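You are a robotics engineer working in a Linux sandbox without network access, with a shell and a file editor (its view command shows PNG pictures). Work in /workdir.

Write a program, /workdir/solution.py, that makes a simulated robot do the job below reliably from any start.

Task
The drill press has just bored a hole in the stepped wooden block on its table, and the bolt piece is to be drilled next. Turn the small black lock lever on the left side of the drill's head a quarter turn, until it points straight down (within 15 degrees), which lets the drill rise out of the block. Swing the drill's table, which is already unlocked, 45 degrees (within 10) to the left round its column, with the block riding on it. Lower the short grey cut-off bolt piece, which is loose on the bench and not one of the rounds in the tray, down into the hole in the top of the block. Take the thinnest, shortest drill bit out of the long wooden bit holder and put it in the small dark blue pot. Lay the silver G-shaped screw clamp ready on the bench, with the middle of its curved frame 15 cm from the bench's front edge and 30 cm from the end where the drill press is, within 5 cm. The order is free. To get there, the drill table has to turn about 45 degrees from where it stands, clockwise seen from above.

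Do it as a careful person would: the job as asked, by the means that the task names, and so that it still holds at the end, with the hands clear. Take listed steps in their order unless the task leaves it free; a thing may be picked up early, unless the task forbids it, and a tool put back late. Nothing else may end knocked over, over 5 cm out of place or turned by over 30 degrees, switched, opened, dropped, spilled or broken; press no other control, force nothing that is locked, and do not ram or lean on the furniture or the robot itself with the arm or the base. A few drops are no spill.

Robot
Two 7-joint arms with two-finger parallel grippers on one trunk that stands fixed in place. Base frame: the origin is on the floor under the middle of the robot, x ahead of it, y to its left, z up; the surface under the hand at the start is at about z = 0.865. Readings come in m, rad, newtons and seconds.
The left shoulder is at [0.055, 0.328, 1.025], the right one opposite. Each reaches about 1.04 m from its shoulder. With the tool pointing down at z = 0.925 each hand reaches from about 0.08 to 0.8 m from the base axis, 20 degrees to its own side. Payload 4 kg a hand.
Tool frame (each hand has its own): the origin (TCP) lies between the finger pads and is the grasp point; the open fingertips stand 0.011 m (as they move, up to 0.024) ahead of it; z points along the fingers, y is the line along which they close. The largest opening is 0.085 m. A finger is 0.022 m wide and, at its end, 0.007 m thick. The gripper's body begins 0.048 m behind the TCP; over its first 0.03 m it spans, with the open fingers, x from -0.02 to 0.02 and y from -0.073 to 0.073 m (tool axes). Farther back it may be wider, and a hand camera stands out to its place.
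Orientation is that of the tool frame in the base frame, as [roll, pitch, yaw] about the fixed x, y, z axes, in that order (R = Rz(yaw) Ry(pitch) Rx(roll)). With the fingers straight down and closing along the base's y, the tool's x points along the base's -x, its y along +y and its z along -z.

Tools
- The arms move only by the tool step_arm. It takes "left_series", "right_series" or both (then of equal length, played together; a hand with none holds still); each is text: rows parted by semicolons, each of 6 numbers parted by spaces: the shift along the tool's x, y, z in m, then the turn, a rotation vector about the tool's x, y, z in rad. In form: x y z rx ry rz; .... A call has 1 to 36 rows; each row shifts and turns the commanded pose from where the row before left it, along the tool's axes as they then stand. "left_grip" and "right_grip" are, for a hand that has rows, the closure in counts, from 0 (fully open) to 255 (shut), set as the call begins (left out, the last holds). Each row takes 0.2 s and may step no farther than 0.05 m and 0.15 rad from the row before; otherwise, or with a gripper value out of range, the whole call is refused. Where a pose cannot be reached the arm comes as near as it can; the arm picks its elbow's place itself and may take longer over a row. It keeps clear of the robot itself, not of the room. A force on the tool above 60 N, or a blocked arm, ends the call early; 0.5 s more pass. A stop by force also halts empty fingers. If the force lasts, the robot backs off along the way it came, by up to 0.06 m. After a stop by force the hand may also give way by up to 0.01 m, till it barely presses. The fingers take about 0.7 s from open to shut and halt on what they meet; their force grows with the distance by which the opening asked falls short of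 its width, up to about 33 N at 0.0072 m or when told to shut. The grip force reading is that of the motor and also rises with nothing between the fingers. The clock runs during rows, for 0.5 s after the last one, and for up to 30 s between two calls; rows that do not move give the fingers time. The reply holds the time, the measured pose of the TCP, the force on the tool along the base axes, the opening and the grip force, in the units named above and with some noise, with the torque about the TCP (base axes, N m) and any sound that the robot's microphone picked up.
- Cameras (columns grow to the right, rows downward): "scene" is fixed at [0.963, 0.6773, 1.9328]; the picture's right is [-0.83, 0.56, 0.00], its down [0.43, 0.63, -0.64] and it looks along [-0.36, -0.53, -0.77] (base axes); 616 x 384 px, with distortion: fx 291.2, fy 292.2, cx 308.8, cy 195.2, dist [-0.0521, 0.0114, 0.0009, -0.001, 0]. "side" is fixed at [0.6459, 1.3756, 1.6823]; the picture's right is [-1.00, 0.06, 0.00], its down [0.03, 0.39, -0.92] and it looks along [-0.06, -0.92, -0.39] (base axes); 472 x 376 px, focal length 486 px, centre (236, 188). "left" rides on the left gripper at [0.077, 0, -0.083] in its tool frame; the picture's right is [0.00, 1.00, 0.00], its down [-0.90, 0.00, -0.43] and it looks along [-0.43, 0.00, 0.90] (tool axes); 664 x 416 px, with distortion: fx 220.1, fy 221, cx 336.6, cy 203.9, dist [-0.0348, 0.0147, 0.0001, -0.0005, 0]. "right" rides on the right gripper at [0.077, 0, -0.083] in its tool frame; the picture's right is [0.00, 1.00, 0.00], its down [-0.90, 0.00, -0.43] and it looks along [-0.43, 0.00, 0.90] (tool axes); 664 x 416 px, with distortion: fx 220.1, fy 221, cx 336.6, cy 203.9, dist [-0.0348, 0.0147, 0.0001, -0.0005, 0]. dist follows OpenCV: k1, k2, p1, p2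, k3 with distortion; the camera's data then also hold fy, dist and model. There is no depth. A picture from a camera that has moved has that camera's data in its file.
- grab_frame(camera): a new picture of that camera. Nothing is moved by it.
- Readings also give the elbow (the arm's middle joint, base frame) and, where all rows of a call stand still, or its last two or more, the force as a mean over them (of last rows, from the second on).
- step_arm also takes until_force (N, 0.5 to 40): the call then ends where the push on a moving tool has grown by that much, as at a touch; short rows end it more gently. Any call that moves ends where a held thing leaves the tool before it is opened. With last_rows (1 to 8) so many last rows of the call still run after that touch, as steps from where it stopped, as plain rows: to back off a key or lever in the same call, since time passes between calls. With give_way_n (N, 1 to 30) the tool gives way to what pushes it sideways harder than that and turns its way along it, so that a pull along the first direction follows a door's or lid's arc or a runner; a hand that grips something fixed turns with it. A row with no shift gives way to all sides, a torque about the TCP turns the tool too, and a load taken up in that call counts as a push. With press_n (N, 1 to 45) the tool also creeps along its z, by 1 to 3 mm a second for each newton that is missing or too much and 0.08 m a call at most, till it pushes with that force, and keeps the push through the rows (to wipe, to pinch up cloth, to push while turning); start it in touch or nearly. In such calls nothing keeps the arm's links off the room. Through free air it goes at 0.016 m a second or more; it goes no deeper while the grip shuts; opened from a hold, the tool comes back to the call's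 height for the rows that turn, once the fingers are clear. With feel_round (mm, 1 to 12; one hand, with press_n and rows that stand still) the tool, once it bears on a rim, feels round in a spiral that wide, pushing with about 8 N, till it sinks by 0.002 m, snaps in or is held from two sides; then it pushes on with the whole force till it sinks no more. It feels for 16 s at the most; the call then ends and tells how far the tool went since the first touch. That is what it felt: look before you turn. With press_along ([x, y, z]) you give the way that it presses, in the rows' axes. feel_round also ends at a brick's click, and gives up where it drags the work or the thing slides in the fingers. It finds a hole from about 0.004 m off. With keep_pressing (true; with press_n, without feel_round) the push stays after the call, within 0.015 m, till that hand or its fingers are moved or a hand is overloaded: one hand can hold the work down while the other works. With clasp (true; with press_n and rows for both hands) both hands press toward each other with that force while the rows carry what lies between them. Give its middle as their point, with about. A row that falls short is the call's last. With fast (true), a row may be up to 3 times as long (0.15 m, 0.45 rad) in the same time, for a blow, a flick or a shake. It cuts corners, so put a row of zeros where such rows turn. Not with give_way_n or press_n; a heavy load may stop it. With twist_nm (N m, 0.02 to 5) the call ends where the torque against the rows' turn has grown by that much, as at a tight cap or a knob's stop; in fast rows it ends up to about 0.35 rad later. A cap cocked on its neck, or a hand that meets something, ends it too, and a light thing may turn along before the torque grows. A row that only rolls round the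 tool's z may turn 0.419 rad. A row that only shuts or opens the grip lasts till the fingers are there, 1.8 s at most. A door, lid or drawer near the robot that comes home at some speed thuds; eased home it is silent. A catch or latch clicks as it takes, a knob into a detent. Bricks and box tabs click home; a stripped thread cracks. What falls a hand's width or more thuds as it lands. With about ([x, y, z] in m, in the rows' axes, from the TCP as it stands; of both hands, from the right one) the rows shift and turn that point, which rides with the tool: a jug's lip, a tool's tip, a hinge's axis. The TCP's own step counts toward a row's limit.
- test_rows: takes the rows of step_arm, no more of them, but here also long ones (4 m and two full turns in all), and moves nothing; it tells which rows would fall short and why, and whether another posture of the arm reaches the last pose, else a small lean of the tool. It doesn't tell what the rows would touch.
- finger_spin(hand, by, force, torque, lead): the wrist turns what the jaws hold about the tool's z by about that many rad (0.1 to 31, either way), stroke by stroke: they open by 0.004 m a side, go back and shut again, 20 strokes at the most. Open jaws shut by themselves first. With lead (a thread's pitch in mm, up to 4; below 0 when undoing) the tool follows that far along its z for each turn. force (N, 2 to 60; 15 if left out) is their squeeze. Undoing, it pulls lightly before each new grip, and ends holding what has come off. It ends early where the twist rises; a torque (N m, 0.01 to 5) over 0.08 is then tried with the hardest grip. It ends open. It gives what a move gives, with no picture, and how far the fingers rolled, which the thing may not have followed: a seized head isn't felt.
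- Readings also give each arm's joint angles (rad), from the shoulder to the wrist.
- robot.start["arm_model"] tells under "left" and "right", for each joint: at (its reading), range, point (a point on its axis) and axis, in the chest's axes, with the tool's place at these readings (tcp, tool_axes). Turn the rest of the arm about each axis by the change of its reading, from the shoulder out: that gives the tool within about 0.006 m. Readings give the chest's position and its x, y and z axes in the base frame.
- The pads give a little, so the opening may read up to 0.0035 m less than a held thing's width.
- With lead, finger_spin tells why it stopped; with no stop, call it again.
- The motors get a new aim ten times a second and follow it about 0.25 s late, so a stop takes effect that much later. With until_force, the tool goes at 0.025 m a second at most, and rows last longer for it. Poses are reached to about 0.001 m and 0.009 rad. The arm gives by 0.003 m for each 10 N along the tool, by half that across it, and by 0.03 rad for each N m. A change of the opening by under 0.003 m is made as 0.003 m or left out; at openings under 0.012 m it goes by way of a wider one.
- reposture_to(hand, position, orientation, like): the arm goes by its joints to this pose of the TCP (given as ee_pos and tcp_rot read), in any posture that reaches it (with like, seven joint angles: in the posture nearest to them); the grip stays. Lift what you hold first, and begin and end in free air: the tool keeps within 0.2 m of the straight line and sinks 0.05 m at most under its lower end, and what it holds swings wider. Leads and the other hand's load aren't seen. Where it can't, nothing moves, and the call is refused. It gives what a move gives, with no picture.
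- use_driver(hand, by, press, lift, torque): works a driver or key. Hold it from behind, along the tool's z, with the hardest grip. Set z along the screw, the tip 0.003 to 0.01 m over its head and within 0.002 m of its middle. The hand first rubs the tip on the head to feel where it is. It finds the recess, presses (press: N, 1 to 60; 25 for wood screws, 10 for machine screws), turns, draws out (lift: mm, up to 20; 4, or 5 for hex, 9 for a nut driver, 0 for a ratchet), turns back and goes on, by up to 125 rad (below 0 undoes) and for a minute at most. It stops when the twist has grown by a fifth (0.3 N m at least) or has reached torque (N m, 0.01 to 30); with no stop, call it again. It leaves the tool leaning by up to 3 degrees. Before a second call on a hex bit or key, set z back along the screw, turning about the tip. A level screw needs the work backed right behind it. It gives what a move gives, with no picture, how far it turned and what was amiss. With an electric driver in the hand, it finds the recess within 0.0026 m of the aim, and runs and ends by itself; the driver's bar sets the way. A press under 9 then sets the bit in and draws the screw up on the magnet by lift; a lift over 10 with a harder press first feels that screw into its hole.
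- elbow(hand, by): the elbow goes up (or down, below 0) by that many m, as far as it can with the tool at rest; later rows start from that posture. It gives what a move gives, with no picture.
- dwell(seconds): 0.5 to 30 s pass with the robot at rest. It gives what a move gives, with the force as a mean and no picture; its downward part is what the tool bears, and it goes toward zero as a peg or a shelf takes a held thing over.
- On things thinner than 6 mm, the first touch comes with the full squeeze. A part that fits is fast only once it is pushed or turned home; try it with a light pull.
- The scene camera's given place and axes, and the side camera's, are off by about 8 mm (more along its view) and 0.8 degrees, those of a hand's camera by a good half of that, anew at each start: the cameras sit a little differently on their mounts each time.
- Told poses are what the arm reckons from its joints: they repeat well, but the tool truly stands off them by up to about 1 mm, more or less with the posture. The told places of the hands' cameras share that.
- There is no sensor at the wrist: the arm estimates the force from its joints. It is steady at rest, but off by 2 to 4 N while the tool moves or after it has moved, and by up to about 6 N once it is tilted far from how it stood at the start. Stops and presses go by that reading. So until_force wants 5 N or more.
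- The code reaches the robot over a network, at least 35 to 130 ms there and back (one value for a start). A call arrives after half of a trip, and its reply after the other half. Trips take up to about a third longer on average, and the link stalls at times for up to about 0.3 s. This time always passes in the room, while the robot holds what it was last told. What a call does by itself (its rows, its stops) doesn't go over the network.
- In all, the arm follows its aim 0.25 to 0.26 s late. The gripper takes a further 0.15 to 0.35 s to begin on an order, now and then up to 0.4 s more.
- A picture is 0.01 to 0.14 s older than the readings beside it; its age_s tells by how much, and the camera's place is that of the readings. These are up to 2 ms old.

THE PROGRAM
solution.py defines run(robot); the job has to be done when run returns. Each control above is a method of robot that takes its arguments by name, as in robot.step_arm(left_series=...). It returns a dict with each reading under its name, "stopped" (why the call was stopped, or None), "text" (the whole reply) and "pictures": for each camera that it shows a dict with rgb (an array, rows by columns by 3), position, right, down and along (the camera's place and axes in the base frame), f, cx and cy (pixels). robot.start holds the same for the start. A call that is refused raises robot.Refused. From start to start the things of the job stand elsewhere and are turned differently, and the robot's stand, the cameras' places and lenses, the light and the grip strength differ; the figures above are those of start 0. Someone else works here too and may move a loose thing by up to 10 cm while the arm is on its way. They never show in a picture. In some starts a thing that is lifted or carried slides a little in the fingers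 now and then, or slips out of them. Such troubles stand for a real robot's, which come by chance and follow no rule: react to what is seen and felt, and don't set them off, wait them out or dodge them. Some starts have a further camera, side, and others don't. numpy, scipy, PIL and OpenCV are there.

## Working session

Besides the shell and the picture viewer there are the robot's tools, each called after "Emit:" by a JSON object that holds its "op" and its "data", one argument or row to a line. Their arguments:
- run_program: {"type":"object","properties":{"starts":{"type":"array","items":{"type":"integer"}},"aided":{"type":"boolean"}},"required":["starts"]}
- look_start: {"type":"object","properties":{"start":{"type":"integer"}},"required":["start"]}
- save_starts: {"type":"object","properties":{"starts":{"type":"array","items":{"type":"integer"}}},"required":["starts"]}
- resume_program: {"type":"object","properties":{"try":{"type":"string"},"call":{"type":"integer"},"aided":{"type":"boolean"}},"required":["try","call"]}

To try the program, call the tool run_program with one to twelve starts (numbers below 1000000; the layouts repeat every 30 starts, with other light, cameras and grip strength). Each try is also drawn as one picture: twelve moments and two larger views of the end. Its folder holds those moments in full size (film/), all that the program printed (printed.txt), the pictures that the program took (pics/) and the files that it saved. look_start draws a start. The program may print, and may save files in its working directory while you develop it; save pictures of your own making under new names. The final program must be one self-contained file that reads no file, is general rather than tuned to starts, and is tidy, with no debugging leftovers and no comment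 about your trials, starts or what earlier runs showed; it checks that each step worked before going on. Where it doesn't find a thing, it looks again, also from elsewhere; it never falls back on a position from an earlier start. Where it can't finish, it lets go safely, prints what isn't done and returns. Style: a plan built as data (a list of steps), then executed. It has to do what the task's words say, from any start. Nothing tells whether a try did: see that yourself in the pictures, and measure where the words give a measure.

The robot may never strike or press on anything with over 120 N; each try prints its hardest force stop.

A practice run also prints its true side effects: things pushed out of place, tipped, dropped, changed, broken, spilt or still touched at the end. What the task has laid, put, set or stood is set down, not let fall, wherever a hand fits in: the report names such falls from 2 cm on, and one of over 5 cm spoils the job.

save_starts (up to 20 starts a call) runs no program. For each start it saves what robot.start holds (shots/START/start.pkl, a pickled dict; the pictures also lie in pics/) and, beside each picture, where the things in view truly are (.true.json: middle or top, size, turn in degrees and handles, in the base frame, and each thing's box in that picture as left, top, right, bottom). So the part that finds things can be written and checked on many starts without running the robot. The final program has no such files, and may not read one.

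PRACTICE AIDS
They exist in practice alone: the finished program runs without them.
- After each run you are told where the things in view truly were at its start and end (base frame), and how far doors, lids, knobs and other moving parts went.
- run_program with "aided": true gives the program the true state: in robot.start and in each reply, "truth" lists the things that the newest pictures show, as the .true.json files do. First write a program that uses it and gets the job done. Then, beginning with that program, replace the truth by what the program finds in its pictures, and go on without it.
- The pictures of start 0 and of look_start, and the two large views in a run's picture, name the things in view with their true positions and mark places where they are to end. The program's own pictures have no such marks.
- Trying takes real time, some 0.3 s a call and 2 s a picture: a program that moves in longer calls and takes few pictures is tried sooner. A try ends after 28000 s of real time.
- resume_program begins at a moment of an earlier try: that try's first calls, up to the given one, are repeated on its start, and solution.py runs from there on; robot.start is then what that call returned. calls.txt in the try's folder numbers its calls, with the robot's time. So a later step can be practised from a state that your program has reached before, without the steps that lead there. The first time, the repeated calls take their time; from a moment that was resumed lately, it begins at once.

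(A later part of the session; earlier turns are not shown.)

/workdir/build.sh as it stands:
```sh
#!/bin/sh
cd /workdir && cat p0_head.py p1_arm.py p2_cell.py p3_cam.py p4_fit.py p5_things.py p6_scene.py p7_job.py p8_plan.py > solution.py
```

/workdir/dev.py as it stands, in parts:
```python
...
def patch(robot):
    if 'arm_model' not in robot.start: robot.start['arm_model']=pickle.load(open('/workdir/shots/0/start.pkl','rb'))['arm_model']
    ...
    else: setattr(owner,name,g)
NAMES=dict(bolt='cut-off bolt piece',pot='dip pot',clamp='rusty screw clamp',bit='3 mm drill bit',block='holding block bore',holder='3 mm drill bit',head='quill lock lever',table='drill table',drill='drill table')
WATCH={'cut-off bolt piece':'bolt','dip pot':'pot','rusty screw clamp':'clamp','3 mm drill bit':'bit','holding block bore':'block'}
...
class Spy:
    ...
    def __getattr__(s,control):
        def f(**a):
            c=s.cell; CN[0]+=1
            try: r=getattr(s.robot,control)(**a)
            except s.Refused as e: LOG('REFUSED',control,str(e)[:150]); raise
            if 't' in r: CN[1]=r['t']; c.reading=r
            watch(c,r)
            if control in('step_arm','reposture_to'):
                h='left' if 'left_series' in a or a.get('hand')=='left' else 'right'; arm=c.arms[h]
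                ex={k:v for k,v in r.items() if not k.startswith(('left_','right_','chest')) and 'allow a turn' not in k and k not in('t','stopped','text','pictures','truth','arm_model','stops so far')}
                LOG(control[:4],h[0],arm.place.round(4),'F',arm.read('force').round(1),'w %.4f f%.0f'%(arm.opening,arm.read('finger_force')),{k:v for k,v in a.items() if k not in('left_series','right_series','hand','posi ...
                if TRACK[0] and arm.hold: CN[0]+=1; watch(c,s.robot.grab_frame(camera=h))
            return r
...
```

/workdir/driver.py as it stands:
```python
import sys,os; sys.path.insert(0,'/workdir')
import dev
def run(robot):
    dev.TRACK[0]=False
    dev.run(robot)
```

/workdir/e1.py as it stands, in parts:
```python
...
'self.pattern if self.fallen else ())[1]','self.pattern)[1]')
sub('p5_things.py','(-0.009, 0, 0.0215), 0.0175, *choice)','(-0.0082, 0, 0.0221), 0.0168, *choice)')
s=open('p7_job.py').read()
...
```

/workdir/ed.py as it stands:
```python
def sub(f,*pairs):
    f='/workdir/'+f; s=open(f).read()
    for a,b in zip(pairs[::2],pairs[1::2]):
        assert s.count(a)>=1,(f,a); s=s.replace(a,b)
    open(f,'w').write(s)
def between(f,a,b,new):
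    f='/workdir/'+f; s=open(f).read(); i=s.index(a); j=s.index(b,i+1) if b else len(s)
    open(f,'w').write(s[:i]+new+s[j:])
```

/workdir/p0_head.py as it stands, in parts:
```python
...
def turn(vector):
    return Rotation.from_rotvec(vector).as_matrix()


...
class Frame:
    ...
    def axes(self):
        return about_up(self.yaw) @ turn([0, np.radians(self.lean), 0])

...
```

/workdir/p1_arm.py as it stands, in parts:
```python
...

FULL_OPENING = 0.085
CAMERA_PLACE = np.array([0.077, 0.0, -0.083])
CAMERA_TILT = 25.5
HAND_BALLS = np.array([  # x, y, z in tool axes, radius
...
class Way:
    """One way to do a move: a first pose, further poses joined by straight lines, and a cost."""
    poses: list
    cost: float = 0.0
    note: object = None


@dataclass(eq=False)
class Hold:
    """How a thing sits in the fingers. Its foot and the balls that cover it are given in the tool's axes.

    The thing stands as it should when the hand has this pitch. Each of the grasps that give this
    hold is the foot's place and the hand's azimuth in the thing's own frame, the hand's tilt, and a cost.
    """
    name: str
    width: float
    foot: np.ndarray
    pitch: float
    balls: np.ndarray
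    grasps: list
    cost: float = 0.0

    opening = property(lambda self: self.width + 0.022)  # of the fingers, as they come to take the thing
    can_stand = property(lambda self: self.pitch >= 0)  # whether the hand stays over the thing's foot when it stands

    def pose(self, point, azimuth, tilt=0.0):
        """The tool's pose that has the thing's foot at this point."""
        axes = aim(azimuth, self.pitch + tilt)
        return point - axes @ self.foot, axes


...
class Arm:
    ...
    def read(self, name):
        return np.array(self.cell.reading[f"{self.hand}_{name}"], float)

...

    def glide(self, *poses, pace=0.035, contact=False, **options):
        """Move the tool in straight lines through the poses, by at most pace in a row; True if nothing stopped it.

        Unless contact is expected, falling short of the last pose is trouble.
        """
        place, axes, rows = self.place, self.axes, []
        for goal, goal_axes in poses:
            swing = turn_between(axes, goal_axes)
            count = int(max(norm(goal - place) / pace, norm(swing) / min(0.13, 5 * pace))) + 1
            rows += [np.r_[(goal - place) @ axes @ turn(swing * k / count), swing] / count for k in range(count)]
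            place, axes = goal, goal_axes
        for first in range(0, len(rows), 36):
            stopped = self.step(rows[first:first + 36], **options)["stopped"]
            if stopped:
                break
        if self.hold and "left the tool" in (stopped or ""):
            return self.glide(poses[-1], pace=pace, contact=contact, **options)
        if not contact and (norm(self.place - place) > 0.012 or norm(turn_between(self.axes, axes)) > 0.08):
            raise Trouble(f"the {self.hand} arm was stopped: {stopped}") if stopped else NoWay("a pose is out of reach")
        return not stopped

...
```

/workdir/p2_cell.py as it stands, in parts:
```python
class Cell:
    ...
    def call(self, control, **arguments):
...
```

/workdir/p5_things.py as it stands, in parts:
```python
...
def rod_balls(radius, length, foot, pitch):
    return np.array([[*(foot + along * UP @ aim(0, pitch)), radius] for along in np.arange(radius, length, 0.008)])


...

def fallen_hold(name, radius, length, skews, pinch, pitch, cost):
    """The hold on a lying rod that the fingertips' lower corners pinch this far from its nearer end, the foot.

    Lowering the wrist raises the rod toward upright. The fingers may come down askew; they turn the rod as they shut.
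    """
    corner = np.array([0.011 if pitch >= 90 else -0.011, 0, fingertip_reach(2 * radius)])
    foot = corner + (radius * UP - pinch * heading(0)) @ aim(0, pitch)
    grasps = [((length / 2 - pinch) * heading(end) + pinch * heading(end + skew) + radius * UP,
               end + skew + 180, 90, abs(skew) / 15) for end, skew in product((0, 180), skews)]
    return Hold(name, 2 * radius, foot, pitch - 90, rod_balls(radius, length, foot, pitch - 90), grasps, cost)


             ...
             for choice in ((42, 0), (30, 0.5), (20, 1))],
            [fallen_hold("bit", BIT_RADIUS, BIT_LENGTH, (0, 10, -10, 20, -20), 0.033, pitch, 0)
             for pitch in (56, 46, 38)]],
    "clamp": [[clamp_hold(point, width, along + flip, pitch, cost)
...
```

```bash
cd /workdir && for s in 8 1 20; do echo "=== $s"; awk '/DROPPING/{f=1} f' runs/055_start$s/log.txt | grep -E "reach l (10|5) ways|step l|TROUBLE|HELD|MOVED" | awk '/reach l 10/{p=1} p{print} /TROUBLE/{p=0}' | grep -vE "until_force': 9" | sed -e 's/stopped in row \([0-9]*\).*left the tool.*/LEFT row \1/; s/stopped in row.*//; s/vs foot \[[^]]*\]//; s/ cost.*//; s/  */ /g' | cut -c1-110 | head -75; done
```

```text
=== 8
[124 219s] reach l 10 ways az -62 p 56
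[130 228s] step l [0.8021 0.4208 0.8917] F [2.8 0. 3.3] w 0.0247 f0 {'until_force': 6} 
[131 230s] step l [0.8023 0.4208 0.892 ] F [0.7 1.7 5.7] w 0.0029 f28 {'left_grip': 255} 
[132 232s] HELD bit [-12. 0. 22.] tilt 90 yaw 20.0 w 0.0029 T 
[132 232s] step l [0.8021 0.4211 0.9363] F [ 2.8 -2.2 2.4] w 0.0029 f28 
[133 233s] HELD bit [-82. -24. 36.] tilt 90 yaw -131.0 w 0.0000 T 
[133 233s] step l [0.8019 0.3646 0.9449] F [ 1.9 -0.1 1.7] w 0.0000 f26 LEFT row 2
[133 233s] TROUBLE the bit slipped out of the fingers
[156 266s] reach l 10 ways az -41 p 56
[162 274s] step l [0.8006 0.4142 0.8913] F [0. 1.3 7.2] w 0.0255 f1 {'until_force': 6} 
[163 276s] step l [0.8017 0.4151 0.8937] F [-0.6 1.1 10.3] w 0.0000 f22 {'left_grip': 255} 
[164 278s] MOVED bit [0.803 0.415 0.867] -> [0.807 0.42 0.866] tilt 90 yaw -129.0
[164 278s] step l [0.8016 0.4148 0.893 ] F [-0.8 0.8 1.5] w 0.0247 f0 {'left_grip': 180} 
[165 279s] step l [0.7699 0.4399 0.9428] F [ 0.9 -1.1 3.1] w 0.0247 f0 
[165 279s] TROUBLE the bit did not come between the fingers
[185 307s] reach l 10 ways az -39 p 56
[188 312s] MOVED bit [0.807 0.419 0.866] -> [0.826 0.502 0.866] tilt 90 yaw -124.0
[191 315s] step l [0.7746 0.4467 0.9491] F [-0.6 -0.8 1.8] w 0.0252 f0 
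[191 315s] TROUBLE the bit did not come between the fingers
[219 351s] reach l 10 ways az -35 p 56
[225 360s] step l [0.8227 0.5026 0.8917] F [-0.5 -0.8 4.7] w 0.0247 f0 {'until_force': 6} 
[226 361s] step l [0.8225 0.5027 0.8921] F [ 0.3 -1.4 3.5] w 0.0029 f28 {'left_grip': 255} 
[227 363s] HELD bit [-11. -1. 23.] tilt 90 yaw -124.0 w 0.0029 T 
[227 363s] step l [0.8238 0.5025 0.9362] F [-0.8 -1. 2.9] w 0.0029 f28 
[228 366s] HELD bit [-76. -50. 41.] tilt 90 yaw 52.0 w 0.0000 T 
[228 366s] step l [0.819 0.4175 0.946 ] F [ 0.1 -1.8 2.2] w 0.0000 f26 LEFT row 3
[228 366s] TROUBLE the bit slipped out of the fingers
[258 406s] reach l 10 ways az -39 p 56
[264 414s] step l [0.818 0.4793 0.8917] F [-1. -2.5 4.6] w 0.0247 f0 {'until_force': 6} 
[265 416s] step l [0.8185 0.479 0.8918] F [-1.9 0. 6.4] w 0.0029 f28 {'left_grip': 255} 
[266 418s] HELD bit [-12. -0. 23.] tilt 90 yaw 52.0 w 0.0029 T 
[266 418s] step l [0.8188 0.4784 0.9365] F [-0.4 -1.1 2.3] w 0.0029 f28 
[267 420s] HELD bit [-79. -53. 40.] tilt 90 yaw -124.0 w 0.0000 T 
[267 420s] step l [0.8136 0.3746 0.9476] F [-0.1 -0.2 3.1] w 0.0000 f26 LEFT row 4
[267 420s] TROUBLE the bit slipped out of the fingers
[297 460s] reach l 10 ways az -34 p 56
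[303 468s] step l [0.8155 0.4387 0.8914] F [ 1.6 -0.9 3.8] w 0.0252 f0 {'until_force': 6} 
[304 470s] step l [0.8153 0.4388 0.8916] F [ 0.4 -1.9 4.2] w 0.0029 f28 {'left_grip': 255} 
[305 472s] HELD bit [-13. -1. 22.] tilt 90 yaw -124.0 w 0.0029 T 
[305 472s] step l [0.815 0.4386 0.9367] F [ 0.2 -0.6 1.7] w 0.0029 f28 
[306 474s] HELD bit [-79. -22. 41.] tilt 90 yaw -143.0 w 0.0000 T 
[306 474s] step l [0.8115 0.3443 0.9489] F [ 1.7 -0.4 2. ] w 0.0000 f23 LEFT row 3
[306 474s] TROUBLE the bit slipped out of the fingers
[328 502s] reach l 10 ways az -53 p 56
[334 511s] step l [0.7946 0.3814 0.8916] F [1. 0.4 3.2] w 0.0247 f0 {'until_force': 6} 
[335 512s] step l [0.7946 0.3815 0.8918] F [1. 1. 3.3] w 0.0029 f28 {'left_grip': 255} 
[336 514s] HELD bit [-11. -0. 23.] tilt 90 yaw -142.0 w 0.0029 T 
[336 514s] step l [0.7947 0.3814 0.9371] F [-1.4 -0.5 1.7] w 0.0029 f28 
[337 516s] HELD bit [-79. -29. 39.] tilt 90 yaw -142.0 w 0.0000 T 
[337 516s] step l [0.7954 0.3014 0.9476] F [ 1.8 -1.7 3.6] w 0.0000 f26 LEFT row 3
[337 516s] TROUBLE the bit slipped out of the fingers
[359 547s] reach l 10 ways az -52 p 56
[365 556s] step l [0.7938 0.3475 0.891 ] F [-1. -0.7 9.2] w 0.0255 f0 {'until_force': 6} 
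[366 557s] step l [0.7936 0.3472 0.8914] F [-0.5 -0.7 9.5] w 0.0029 f28 {'left_grip': 255} 
[367 559s] HELD bit [-12. -0. 22.] tilt 90 yaw -143.0 w 0.0029 T 
[367 559s] step l [0.7933 0.3478 0.9311] F [-0.1 -1.6 1. ] w 0.0029 f28 
[368 561s] HELD bit [-86. -43. 34.] tilt 90 yaw -137.0 w 0.0000 T 
[368 561s] step l [0.7963 0.2505 0.9489] F [ 1.5 -1.6 3.6] w 0.0000 f26 LEFT row 4
[368 561s] TROUBLE the bit slipped out of the fingers
[398 601s] reach l 10 ways az -47 p 56
[404 610s] step l [0.7975 0.3129 0.8912] F [-1. -0.7 11.1] w 0.0247 f0 {'until_force': 6} 
[405 612s] step l [0.7978 0.311 0.8914] F [-2.5 -2.5 11.5] w 0.0029 f29 {'left_grip': 255} 
[406 614s] HELD bit [-12. -1. 22.] tilt 90 yaw -137.0 w 0.0029 T 
[406 614s] step l [0.7969 0.3132 0.9301] F [ 0.5 -0.5 3.2] w 0.0029 f28 
[407 616s] HELD bit [-90. -41. 30.] tilt 90 yaw 44.0 w 0.0000 T 
[407 616s] step l [0.7985 0.2111 0.951 ] F [-0.1 -1.9 3.9] w 0.0000 f26 LEFT row 4
[407 616s] TROUBLE the bit slipped out of the fingers
=== 1
[94 177s] reach l 10 ways az -47 p 46
[100 187s] step l [0.8986 0.2642 0.8898] F [-2.6 0.7 7.7] w 0.0252 f0 {'until_force': 6} 
[101 189s] step l [0.8988 0.264 0.89 ] F [-2.7 1.1 7.8] w 0.0027 f17 {'left_grip': 255} 
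[102 191s] HELD bit [-13. 0. 21.] tilt 90 yaw -137.0 w 0.0027 T 
[102 191s] step l [0.8985 0.2641 0.9307] F [-2.2 -0.8 2.4] w 0.0027 f17 
[103 193s] HELD bit [-74. -51. 48.] tilt 90 yaw 46.0 w 0.0000 T 
[103 193s] step l [0.8612 0.1759 0.9525] F [-2.2 -0.3 3.3] w 0.0000 f17 LEFT row 4
[103 193s] TROUBLE the bit slipped out of the fingers
[133 232s] reach l 10 ways az -43 p 56
[139 241s] step l [0.8888 0.2221 0.891 ] F [-2.1 1.7 8.4] w 0.0255 f0 {'until_force': 6} 
[140 243s] step l [0.8887 0.2206 0.8912] F [-3.4 0.1 7.7] w 0.0027 f17 {'left_grip': 255} 
[141 245s] HELD bit [-13. 1. 21.] tilt 90 yaw 47.0 w 0.0027 T 
[141 245s] step l [0.8884 0.2213 0.9305] F [-2.1 -0.2 1.1] w 0.0027 f17 
[142 247s] HELD bit [-77. -37. 39.] tilt 90 yaw -133.0 w 0.0000 T 
[142 247s] step l [0.8784 0.1278 0.9486] F [-1.7 -0.6 2.8] w 0.0000 f15 LEFT row 4
[142 247s] TROUBLE the bit slipped out of the fingers
[165 281s] reach l 10 ways az -43 p 56
[171 290s] step l [0.884 0.1755 0.891 ] F [-1.8 -0.4 3.6] w 0.0252 f0 {'until_force': 6} 
[172 291s] step l [0.8837 0.1754 0.8912] F [-1.6 -1.7 4.6] w 0.0027 f17 {'left_grip': 255} 
[173 294s] HELD bit [-11. -0. 22.] tilt 90 yaw -132.0 w 0.0027 T 
[173 294s] step l [0.8845 0.1748 0.936 ] F [-0.7 -0.7 1.4] w 0.0027 f17 
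[174 295s] HELD bit [-81. -49. 46.] tilt 90 yaw -132.0 w 0.0000 T 
[174 295s] step l [0.8712 0.0725 0.956 ] F [-1.8 -1.2 2.9] w 0.0000 f17 LEFT row 4
[174 295s] TROUBLE the bit slipped out of the fingers
[205 334s] reach l 10 ways az -41 p 56
[211 342s] step l [0.8825 0.1277 0.891 ] F [-2.5 -0.1 8.3] w 0.0255 f1 {'until_force': 6} 
[212 343s] step l [0.8828 0.1268 0.891 ] F [-3.1 -1.3 9. ] w 0.0027 f17 {'left_grip': 255} 
[213 345s] HELD bit [-12. -0. 22.] tilt 90 yaw -132.0 w 0.0027 T 
[213 345s] step l [0.8829 0.1275 0.9311] F [-1.9 -0.3 0.4] w 0.0027 f17 
[214 347s] HELD bit [-82. -41. 40.] tilt 90 yaw 45.0 w 0.0000 T 
[214 347s] step l [0.8713 0.0405 0.9541] F [-2.6 -0.1 2.5] w 0.0000 f17 LEFT row 3
[214 347s] TROUBLE the bit slipped out of the fingers
[244 386s] reach l 10 ways az -45 p 56
[250 395s] step l [0.8794 0.0891 0.8911] F [-3.6 -0.6 10.1] w 0.0255 f0 {'until_force': 6} 
[251 397s] step l [0.8795 0.0883 0.8911] F [-2.6 -1.3 9.6] w 0.0027 f17 {'left_grip': 255} 
[252 399s] HELD bit [-11. -1. 22.] tilt 90 yaw 45.0 w 0.0027 T 
[252 399s] step l [0.8787 0.0886 0.9297] F [-2.1 -0.5 0.9] w 0.0027 f18 
[253 400s] HELD bit [-68. -27. 50.] tilt 90 yaw 44.0 w 0.0000 T 
[253 400s] step l [0.8697 0.032 0.9492] F [-2. -0.5 1.8] w 0.0000 f15 LEFT row 2
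[253 400s] TROUBLE the bit slipped out of the fingers
[276 436s] reach l 10 ways az -36 p 56
[282 444s] step l [0.8766 0.0645 0.891 ] F [-1.4 -0.2 3.4] w 0.0252 f0 {'until_force': 6} 
[283 446s] step l [0.8766 0.0644 0.8912] F [-1.4 -0.2 2.2] w 0.0027 f17 {'left_grip': 255} 
[284 448s] HELD bit [-10. 0. 22.] tilt 89 yaw 53.0 w 0.0027 T 
[284 448s] step l [0.876 0.0645 0.9363] F [-1.5 -1.8 0.9] w 0.0027 f18 
[285 450s] HELD bit [-80. -22. 67.] tilt 90 yaw -127.0 w 0.0000 T 
[285 450s] step l [ 0.8587 -0.0346 0.9696] F [-1.4 -1.5 2.5] w 0.0000 f15 LEFT row 4
[285 450s] TROUBLE the bit slipped out of the fingers
[312 506s] reach l 10 ways az -37 p 46
[318 515s] step l [ 0.8777 -0.0173 0.8899] F [-4.3 0.5 11.3] w 0.0255 f1 {'until_force': 6} 
[319 517s] step l [ 0.8782 -0.0175 0.8901] F [-1.7 -1.7 9.8] w 0.0027 f17 {'left_grip': 255} 
[320 519s] HELD bit [-12. -0. 22.] tilt 90 yaw -127.0 w 0.0027 T 
[320 519s] step l [ 0.8777 -0.0171 0.9291] F [-1. -0.2 1.2] w 0.0027 f17 
[321 520s] HELD bit [-76. -16. 59.] tilt 90 yaw -126.0 w 0.0000 T 
[321 520s] step l [ 0.8615 -0.0633 0.9609] F [-1.9 -1.3 3.1] w 0.0000 f15 LEFT row 3
[321 520s] TROUBLE the bit slipped out of the fingers
[459 765s] reach l 10 ways az -36 p 46
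[465 774s] step l [ 0.8772 -0.052 0.8899] F [-4.1 -0.5 7.7] w 0.0252 f0 {'until_force': 6} 
[466 775s] step l [ 0.8776 -0.0521 0.8901] F [-2.7 -1. 8.1] w 0.0027 f17 {'left_grip': 255} 
[467 777s] HELD bit [-11. 0. 23.] tilt 90 yaw -126.0 w 0.0027 T 
[467 777s] step l [ 0.8775 -0.0521 0.9299] F [-1.8 -0.4 2.1] w 0.0027 f17 
[468 779s] HELD bit [-95. -22. 63.] tilt 90 yaw -124.0 w 0.0000 T 
[468 779s] step l [ 0.8551 -0.0954 0.9782] F [-1.9 -1.9 2.1] w 0.0000 f17 LEFT row 4
[468 779s] TROUBLE the bit slipped out of the fingers
=== 20
```

```bash
cd /workdir && sed -n 130,134p runs/055_start8/calls.txt; cat > exp9.py <<'EOF'
import dev
from dev import *
def run(robot,moves):
    patch(robot); job=Job(robot); arm=job.cell.arms['left']
    for name,d,r,pace in moves:
        if name=='dwell': job.cell.call('dwell',seconds=d)
        else: arm.glide((arm.place+np.array(d,float),arm.axes@turn(np.radians(np.array(r,float)))),pace=pace,contact=True)
        t=next((t for t in job.cell.call('grab_frame',camera='left')['truth'] if t['name']=='3 mm drill bit'),None)
        print(name,d,r,pace,'w',arm.opening,'f',arm.read('finger_force'),t and (((np.array(t['centre'])-arm.place)@arm.axes*1000).round(1),t['tilt'],t['yaw']))
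        if arm.opening<0.002: break
EOF
cat > solution.py <<'EOF'
import sys; sys.path.insert(0,'/workdir')
import exp9
Z=(0,0,0)
M=[('dwell',4,0,0),('slow',(0,-0.06,0.01),Z,0.008),('slow',(0,0.06,0.02),Z,0.008),('slowturn',Z,(0,20,0),0.008),('slowturn',Z,(0,-20,0),0.008),('slowturn',Z,(20,0,0),0.008),('slowturn',Z,(-20,0,0),0.008),
 ('mid',(0,-0.06,0),Z,0.016),('mid',(0,0.06,0),Z,0.016),('midturn',Z,(0,20,0),0.016),('midturn',Z,(0,-20,0),0.016),
 ('fastturn',Z,(0,20,0),0.035),('fastturn',Z,(0,-20,0),0.035),('fast',(0,-0.10,0),Z,0.035),('fast',(0,0.10,0),Z,0.035)]
def run(robot):
    exp9.run(robot,M)
EOF
```

```text
130 227.8 s step_arm
131 229.5 s step_arm
132 231.7 s step_arm
133 233.4 s step_arm
134 234.8 s step_arm
```

Emit:
{"op": "resume_program", "data": {
  "try": "055_start8",
  "call": 132,
  "aided": true
}}

```text
start 8: the program ran to its end; ended at 247 s after 12 calls; force stops 0; side effects: bit was dropped, not set down; picture: runs/056_start8/film.png
truly, at the start (base frame, m): quill lock lever middle [0.61, -0.203, 1.272], turned to 90.0 degrees (shut 0.0, open 90.0); drill table middle [0.676, -0.247, 0.978], turned to 0.0 degrees (shut 0.0, open 60.0); cut-off bolt piece middle [0.294, -0.138, 0.878], turned 105.0 degrees; holding block bore top [0.652, -0.261, 1.009], turned -90.0 degrees; dip pot middle [0.821, 0.024, 0.89], turned 24.0 degrees; rusty screw clamp middle [0.552, 0.195, 0.877], turned -90.0 degrees; workbench top [0.65, 0.59, 0.865], turned -90.0 degrees; start button middle [0.589, -0.247, 1.289], slid to -0.0 (shut 0.0, open 0.004); chuck sleeve middle [0.652, -0.261, 1.155], turned to 0.0 degrees (shut -290.0, open 700.0); 9.5 mm drill bit middle [0.652, -0.261, 1.089], turned -90.0 degrees; speed dial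 middle [0.582, -0.267, 1.319], turned to -0.0 degrees (shut 0.0, open 220.0); chuck collar middle [0.652, -0.261, 1.179], turned to -0.0 degrees (shut 0.0, open 360.0); vice screw middle [0.57, 0.419, 0.908], turned to -0.0 degrees (shut -4200.0, open 3540.0); quill middle [0.652, -0.261, 1.256], slid to -0.0 (shut -0.036, open 0.014); split holding block middle [0.652, -0.255, 1.01], turned -90.0 degrees; clamp pad middle [0.515, 0.184, 0.877], slid to 0.0 (shut -0.034, open 0.058)
truly, at the end (base frame, m): quill lock lever middle [0.61, -0.203, 1.272], turned to 90.0 degrees (shut 0.0, open 90.0); drill table middle [0.676, -0.247, 0.978], turned to 0.0 degrees (shut 0.0, open 60.0); holding block bore top [0.652, -0.261, 1.009], turned -90.0 degrees; dip pot middle [0.821, 0.024, 0.89], turned 24.0 degrees; rusty screw clamp middle [0.552, 0.195, 0.877], turned -90.0 degrees; workbench top [0.65, 0.59, 0.865], turned -90.0 degrees; 5 mm drill bit middle [0.91, 0.418, 0.916], turned 110.0 degrees; 6 mm drill bit middle [0.91, 0.384, 0.919], turned 150.0 degrees; 4 mm drill bit middle [0.91, 0.452, 0.91], turned 70.0 degrees; aluminium flat bar middle [0.72, 0.41, 0.87], turned -70.0 degrees; 7 mm drill bit middle [0.91, 0.35, 0.927], turned -170.0 degrees; drill bit stand middle [0.91, 0.35, 0.882], turned -90.0 degrees; centre punch middle [0.76, 0.3, 0.869], turned 0.0 degrees; 8 mm drill bit middle [0.91, 0.316, 0.931], turned -130.0 degrees; thread tap middle [0.675, 0.305, 0.874], turned -10.0 degrees; safety goggles middle [0.82, 0.61, 0.902], turned -90.0 degrees
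truly, parts that move: quill lock lever turns from 0 (shut) to 90 (open) degrees: 90 at the start, 90 to 90 on the way, 90 at the end; drill table turns from 0 (shut) to 60 (open) degrees: 0 at the start, 0 to 0 on the way, 0 at the end; start button slides from 0 (shut) to 4 (open) mm: -0 at the start, -0 to -0 on the way, -0 at the end; chuck sleeve turns from -290 (shut) to 700 (open) degrees: 0 at the start, 0 to 0 on the way, 0 at the end; speed dial turns from 0 (shut) to 220 (open) degrees: -0 at the start, -0 to -0 on the way, -0 at the end; chuck collar turns from 0 (shut) to 360 (open) degrees: -0 at the start, -0 to -0 on the way, -0 at the end; vice screw turns from -4200 (shut) to 3540 (open) degrees: -0 at the start, -0 to -0 on the way, -0 at the end; quill slides from -36 (shut) to 14 (open) mm: -0 at the start, -0 to -0 on the way, -0 at the end
dwell 4 0 0 w 0.0029 f 27.6 (array([-12.2,   0.3,  22.7]), 90, 20.0)
slow (0, -0.06, 0.01) (0, 0, 0) 0.008 w 0.0029 f 28.1 (array([-12.3,   0.4,  22. ]), 90, 20.0)
slow (0, 0.06, 0.02) (0, 0, 0) 0.008 w 0.0029 f 27.7 (array([-12.7,   0.4,  22.9]), 90, 20.0)
slowturn (0, 0, 0) (0, 20, 0) 0.008 w 0.0029 f 28.2 (array([-12.3,   0.4,  22.4]), 70, 22.0)
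slowturn (0, 0, 0) (0, -20, 0) 0.008 w 0.0029 f 28.3 (array([-12.2,  -0.3,  23.1]), 90, 21.0)
slowturn (0, 0, 0) (20, 0, 0) 0.008 w 0.0 f 25.5 None
```

```bash
cd /workdir && cat > solution.py <<'EOF'
import sys; sys.path.insert(0,'/workdir')
import exp9
Z=(0,0,0)
M=[('fast',(0,-0.10,0.01),Z,0.035),('fast',(0,0.10,0.0),Z,0.035),('fastturn',Z,(0,25,0),0.035),('fastturn',Z,(0,-25,0),0.035),('fast',(-0.05,-0.2,0.03),(0,30,0),0.035),('fast',(0.05,0.2,-0.03),(0,-30,0),0.035),
 ('dwell',15,0,0),('turn z',Z,(0,0,10),0.008),('turn z',Z,(0,0,-20),0.008),('turn z',Z,(0,0,10),0.008),('turn x',Z,(-10,0,0),0.008),('turn x',Z,(10,0,0),0.008),('turn x',Z,(5,0,0),0.008),('turn x',Z,(5,0,0),0.008),('turn x',Z,(5,0,0),0.008),('turn x',Z,(5,0,0),0.008),('turn x',Z,(5,0,0),0.008)]
def run(robot):
    exp9.run(robot,M)
EOF
```

```text
(no output)
```

Emit:
{"op": "resume_program", "data": {
  "try": "055_start8",
  "call": 132,
  "aided": true
}}

```text
start 8: the program ran to its end; ended at 233 s after 2 calls; force stops 0; side effects: none; picture: runs/057_start8/film.png
truly, at the start (base frame, m): quill lock lever middle [0.61, -0.203, 1.272], turned to 90.0 degrees (shut 0.0, open 90.0); drill table middle [0.676, -0.247, 0.978], turned to 0.0 degrees (shut 0.0, open 60.0); cut-off bolt piece middle [0.294, -0.138, 0.878], turned 105.0 degrees; holding block bore top [0.652, -0.261, 1.009], turned -90.0 degrees; dip pot middle [0.821, 0.024, 0.89], turned 24.0 degrees; rusty screw clamp middle [0.552, 0.195, 0.877], turned -90.0 degrees; workbench top [0.65, 0.59, 0.865], turned -90.0 degrees; start button middle [0.589, -0.247, 1.289], slid to -0.0 (shut 0.0, open 0.004); chuck sleeve middle [0.652, -0.261, 1.155], turned to 0.0 degrees (shut -290.0, open 700.0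); 9.5 mm drill bit middle [0.652, -0.261, 1.089], turned -90.0 degrees; speed dial middle [0.582, -0.267, 1.319], turned to -0.0 degrees (shut 0.0, open 220.0); chuck collar middle [0.652, -0.261, 1.179], turned to -0.0 degrees (shut 0.0, open 360.0); vice screw middle [0.57, 0.419, 0.908], turned to -0.0 degrees (shut -4200.0, open 3540.0); quill middle [0.652, -0.261, 1.256], slid to -0.0 (shut -0.036, open 0.014); split holding block middle [0.652, -0.255, 1.01], turned -90.0 degrees; clamp pad middle [0.515, 0.184, 0.877], slid to 0.0 (shut -0.034, open 0.058)
truly, at the end (base frame, m): quill lock lever middle [0.61, -0.203, 1.272], turned to 90.0 degrees (shut 0.0, open 90.0); drill table middle [0.676, -0.247, 0.978], turned to 0.0 degrees (shut 0.0, open 60.0); holding block bore top [0.652, -0.261, 1.009], turned -90.0 degrees; dip pot middle [0.821, 0.024, 0.89], turned 24.0 degrees; rusty screw clamp middle [0.552, 0.195, 0.877], turned -90.0 degrees; workbench top [0.65, 0.59, 0.865], turned -90.0 degrees; centre punch middle [0.76, 0.3, 0.869], turned 0.0 degrees; 8 mm drill bit middle [0.91, 0.316, 0.931], turned -130.0 degrees; 7 mm drill bit middle [0.91, 0.35, 0.927], turned -170.0 degrees; 6 mm drill bit middle [0.91, 0.384, 0.919], turned 150.0 degrees; drill bit stand middle [0.91, 0.35, 0.882], turned -90.0 degrees; 10 mm drill bit middle [0.91, 0.248, 0.939], turned -50.0 degrees; aluminium flat bar middle [0.72, 0.41, 0.87], turned -70.0 degrees; thread tap middle [0.675, 0.305, 0.874], turned -10.0 degrees; 5 mm drill bit middle [0.91, 0.418, 0.916], turned 110.0 degrees; 12 mm drill bit middle [0.91, 0.214, 0.948], turned 30.0 degrees
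truly, parts that move: quill lock lever turns from 0 (shut) to 90 (open) degrees: 90 at the start, 90 to 90 on the way, 90 at the end; drill table turns from 0 (shut) to 60 (open) degrees: 0 at the start, 0 to 0 on the way, 0 at the end; start button slides from 0 (shut) to 4 (open) mm: -0 at the start, -0 to -0 on the way, -0 at the end; chuck sleeve turns from -290 (shut) to 700 (open) degrees: 0 at the start, 0 to 0 on the way, 0 at the end; speed dial turns from 0 (shut) to 220 (open) degrees: -0 at the start, -0 to -0 on the way, -0 at the end; chuck collar turns from 0 (shut) to 360 (open) degrees: -0 at the start, -0 to -0 on the way, -0 at the end; vice screw turns from -4200 (shut) to 3540 (open) degrees: -0 at the start, -0 to -0 on the way, -0 at the end; quill slides from -36 (shut) to 14 (open) mm: -0 at the start, -0 to -0 on the way, -0 at the end
fast (0, -0.1, 0.01) (0, 0, 0) 0.035 w 0.0 f 25.4 None
```

```bash
cd /workdir && cat > exp9.py <<'EOF'
import dev
from dev import *
def run(robot,moves):
    patch(robot); job=Job(robot); arm=job.cell.arms['left']
    for p,az,pitch,pace in moves:
        arm.glide((np.array(p,float),aim(az,pitch)),pace=pace,contact=True)
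        t=next((t for t in job.cell.call('grab_frame',camera='left')['truth'] if t['name']=='3 mm drill bit'),None)
        print(p,az,pitch,pace,'w',arm.opening,'q',arm.q.round(1),t and (((np.array(t['centre'])-arm.place)@arm.axes*1000).round(1),t['tilt'],t['yaw']))
        if arm.opening<0.002: break
EOF
cat > solution.py <<'EOF'
import sys; sys.path.insert(0,'/workdir')
import exp9
A=(0.80,0.42,0.94); B=(0.80,0.04,0.97)
M=[(B,-45,17,0.006),(A,-62,56,0.006),(B,-20,17,0.006),(A,0,40,0.006),(B,-20,17,0.010),(A,0,40,0.010),(B,-20,17,0.015),(A,0,40,0.015),(B,-20,17,0.022),(A,0,40,0.022),(B,-20,17,0.035),(A,0,40,0.035)]
def run(robot):
    exp9.run(robot,M)
EOF
```

```text
(no output)
```

Emit:
{"op": "resume_program", "data": {
  "try": "055_start8",
  "call": 132,
  "aided": true
}}

```text
start 8: the program ran to its end; ended at 260 s after 6 calls; force stops 0; side effects: none; picture: runs/058_start8/film.png
truly, at the start (base frame, m): quill lock lever middle [0.61, -0.203, 1.272], turned to 90.0 degrees (shut 0.0, open 90.0); drill table middle [0.676, -0.247, 0.978], turned to 0.0 degrees (shut 0.0, open 60.0); cut-off bolt piece middle [0.294, -0.138, 0.878], turned 105.0 degrees; holding block bore top [0.652, -0.261, 1.009], turned -90.0 degrees; dip pot middle [0.821, 0.024, 0.89], turned 24.0 degrees; rusty screw clamp middle [0.552, 0.195, 0.877], turned -90.0 degrees; workbench top [0.65, 0.59, 0.865], turned -90.0 degrees; start button middle [0.589, -0.247, 1.289], slid to -0.0 (shut 0.0, open 0.004); chuck sleeve middle [0.652, -0.261, 1.155], turned to 0.0 degrees (shut -290.0, open 700.0); 9.5 mm drill bit middle [0.652, -0.261, 1.089], turned -90.0 degrees; speed dial middle [0.582, -0.267, 1.319], turned to -0.0 degrees (shut 0.0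, open 220.0); chuck collar middle [0.652, -0.261, 1.179], turned to -0.0 degrees (shut 0.0, open 360.0); vice screw middle [0.57, 0.419, 0.908], turned to -0.0 degrees (shut -4200.0, open 3540.0); quill middle [0.652, -0.261, 1.256], slid to -0.0 (shut -0.036, open 0.014); split holding block middle [0.652, -0.255, 1.01], turned -90.0 degrees; clamp pad middle [0.515, 0.184, 0.877], slid to 0.0 (shut -0.034, open 0.058)
truly, at the end (base frame, m): quill lock lever middle [0.61, -0.203, 1.272], turned to 90.0 degrees (shut 0.0, open 90.0); drill table middle [0.676, -0.247, 0.978], turned to 0.0 degrees (shut 0.0, open 60.0); holding block bore top [0.652, -0.261, 1.009], turned -90.0 degrees; 3 mm drill bit middle [0.799, 0.398, 0.866], turned 23.0 degrees; dip pot middle [0.821, 0.024, 0.89], turned 24.0 degrees; rusty screw clamp middle [0.552, 0.195, 0.877], turned -90.0 degrees; workbench top [0.65, 0.59, 0.865], turned -90.0 degrees; aluminium flat bar middle [0.72, 0.41, 0.87], turned -70.0 degrees; 5 mm drill bit middle [0.91, 0.418, 0.916], turned 110.0 degrees; 6 mm drill bit middle [0.91, 0.384, 0.919], turned 150.0 degrees; 4 mm drill bit middle [0.91, 0.452, 0.91], turned 70.0 degrees; 7 mm drill bit middle [0.91, 0.35, 0.927], turned -170.0 degrees; centre punch middle [0.76, 0.3, 0.869], turned 0.0 degrees; drill bit stand middle [0.91, 0.35, 0.882], turned -90.0 degrees; 8 mm drill bit middle [0.91, 0.316, 0.931], turned -130.0 degrees; thread tap middle [0.675, 0.305, 0.874], turned -10.0 degrees
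truly, parts that move: quill lock lever turns from 0 (shut) to 90 (open) degrees: 90 at the start, 90 to 90 on the way, 90 at the end; drill table turns from 0 (shut) to 60 (open) degrees: 0 at the start, 0 to 0 on the way, 0 at the end; start button slides from 0 (shut) to 4 (open) mm: -0 at the start, -0 to -0 on the way, -0 at the end; chuck sleeve turns from -290 (shut) to 700 (open) degrees: 0 at the start, 0 to 0 on the way, 0 at the end; speed dial turns from 0 (shut) to 220 (open) degrees: -0 at the start, -0 to -0 on the way, -0 at the end; chuck collar turns from 0 (shut) to 360 (open) degrees: -0 at the start, -0 to -0 on the way, -0 at the end; vice screw turns from -4200 (shut) to 3540 (open) degrees: -0 at the start, -0 to -0 on the way, -0 at the end; quill slides from -36 (shut) to 14 (open) mm: -0 at the start, -0 to -0 on the way, -0 at the end
(0.8, 0.04, 0.97) -45 17 0.006 w 0.0029 q [ 0.4  0.9  0.4  1.5  0.9 -1.  -0.8] (array([-13.3,   0.7,  22.9]), 51, 39.0)
(0.8, 0.42, 0.94) -62 56 0.006 w 0.0 q [-0.2  1.2  0.7  0.5  1.9 -1.6 -1.6] (array([-31.4,   6.7,  68.4]), 90, 23.0)
```

```bash
cd /workdir && python - <<'EOF'
from ed import sub
sub('p1_arm.py','''    hold is the foot's place and the hand's azimuth in the thing's own frame, the hand's tilt, and a cost.
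''','''    hold is the foot's place and the hand's azimuth in the thing's own frame, the hand's tilt, and a cost.
    The pace is the longest row by which the thing may be carried.
''','''    cost: float = 0.0

    opening = property''','''    cost: float = 0.0
    pace: float = PACE

    opening = property''','''FULL_OPENING = 0.085
''','''FULL_OPENING = 0.085
PACE = 0.035
''','''    def glide(self, *poses, pace=0.035, contact=False, **options):''','''    def glide(self, *poses, pace=PACE, contact=False, **options):''',
'''        place, axes, rows = self.place, self.axes, []
        for goal''','''        place, axes, rows = self.place, self.axes, []
        pace = min(pace, self.hold.pace) if self.hold else pace
        for goal''')
sub('p5_things.py','''def fallen_hold(name, radius, length, skews, pinch, pitch, cost):''','''def fallen_hold(name, radius, length, skews, pinch, pitch, cost, pace=PACE):''',
'''rod_balls(radius, length, foot, pitch - 90), grasps, cost)''','''rod_balls(radius, length, foot, pitch - 90), grasps, cost, pace)''',
'''(0, 10, -10, 20, -20), 0.033, pitch, 0)
             for pitch in (56, 46, 38)]],''','''(0, 10, -10, 20, -20), 0.031, pitch, 0, 0.006)
             for pitch in (54, 46, 38)]],''')
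EOF
cp driver.py solution.py && python - <<'EOF'
import json
D=[(-0.09,-0.06,0.06),(-0.10,-0.20,0.06),(-0.08,0.04,0.06),(-0.09,-0.12,0.08),(-0.11,-0.02,0.07)]
json.dump([{"bit":[["holder",*d]],"only":["find","put"]} for d in D],open('/workdir/drops.json','w'))
EOF
```

```text
(no output)
```

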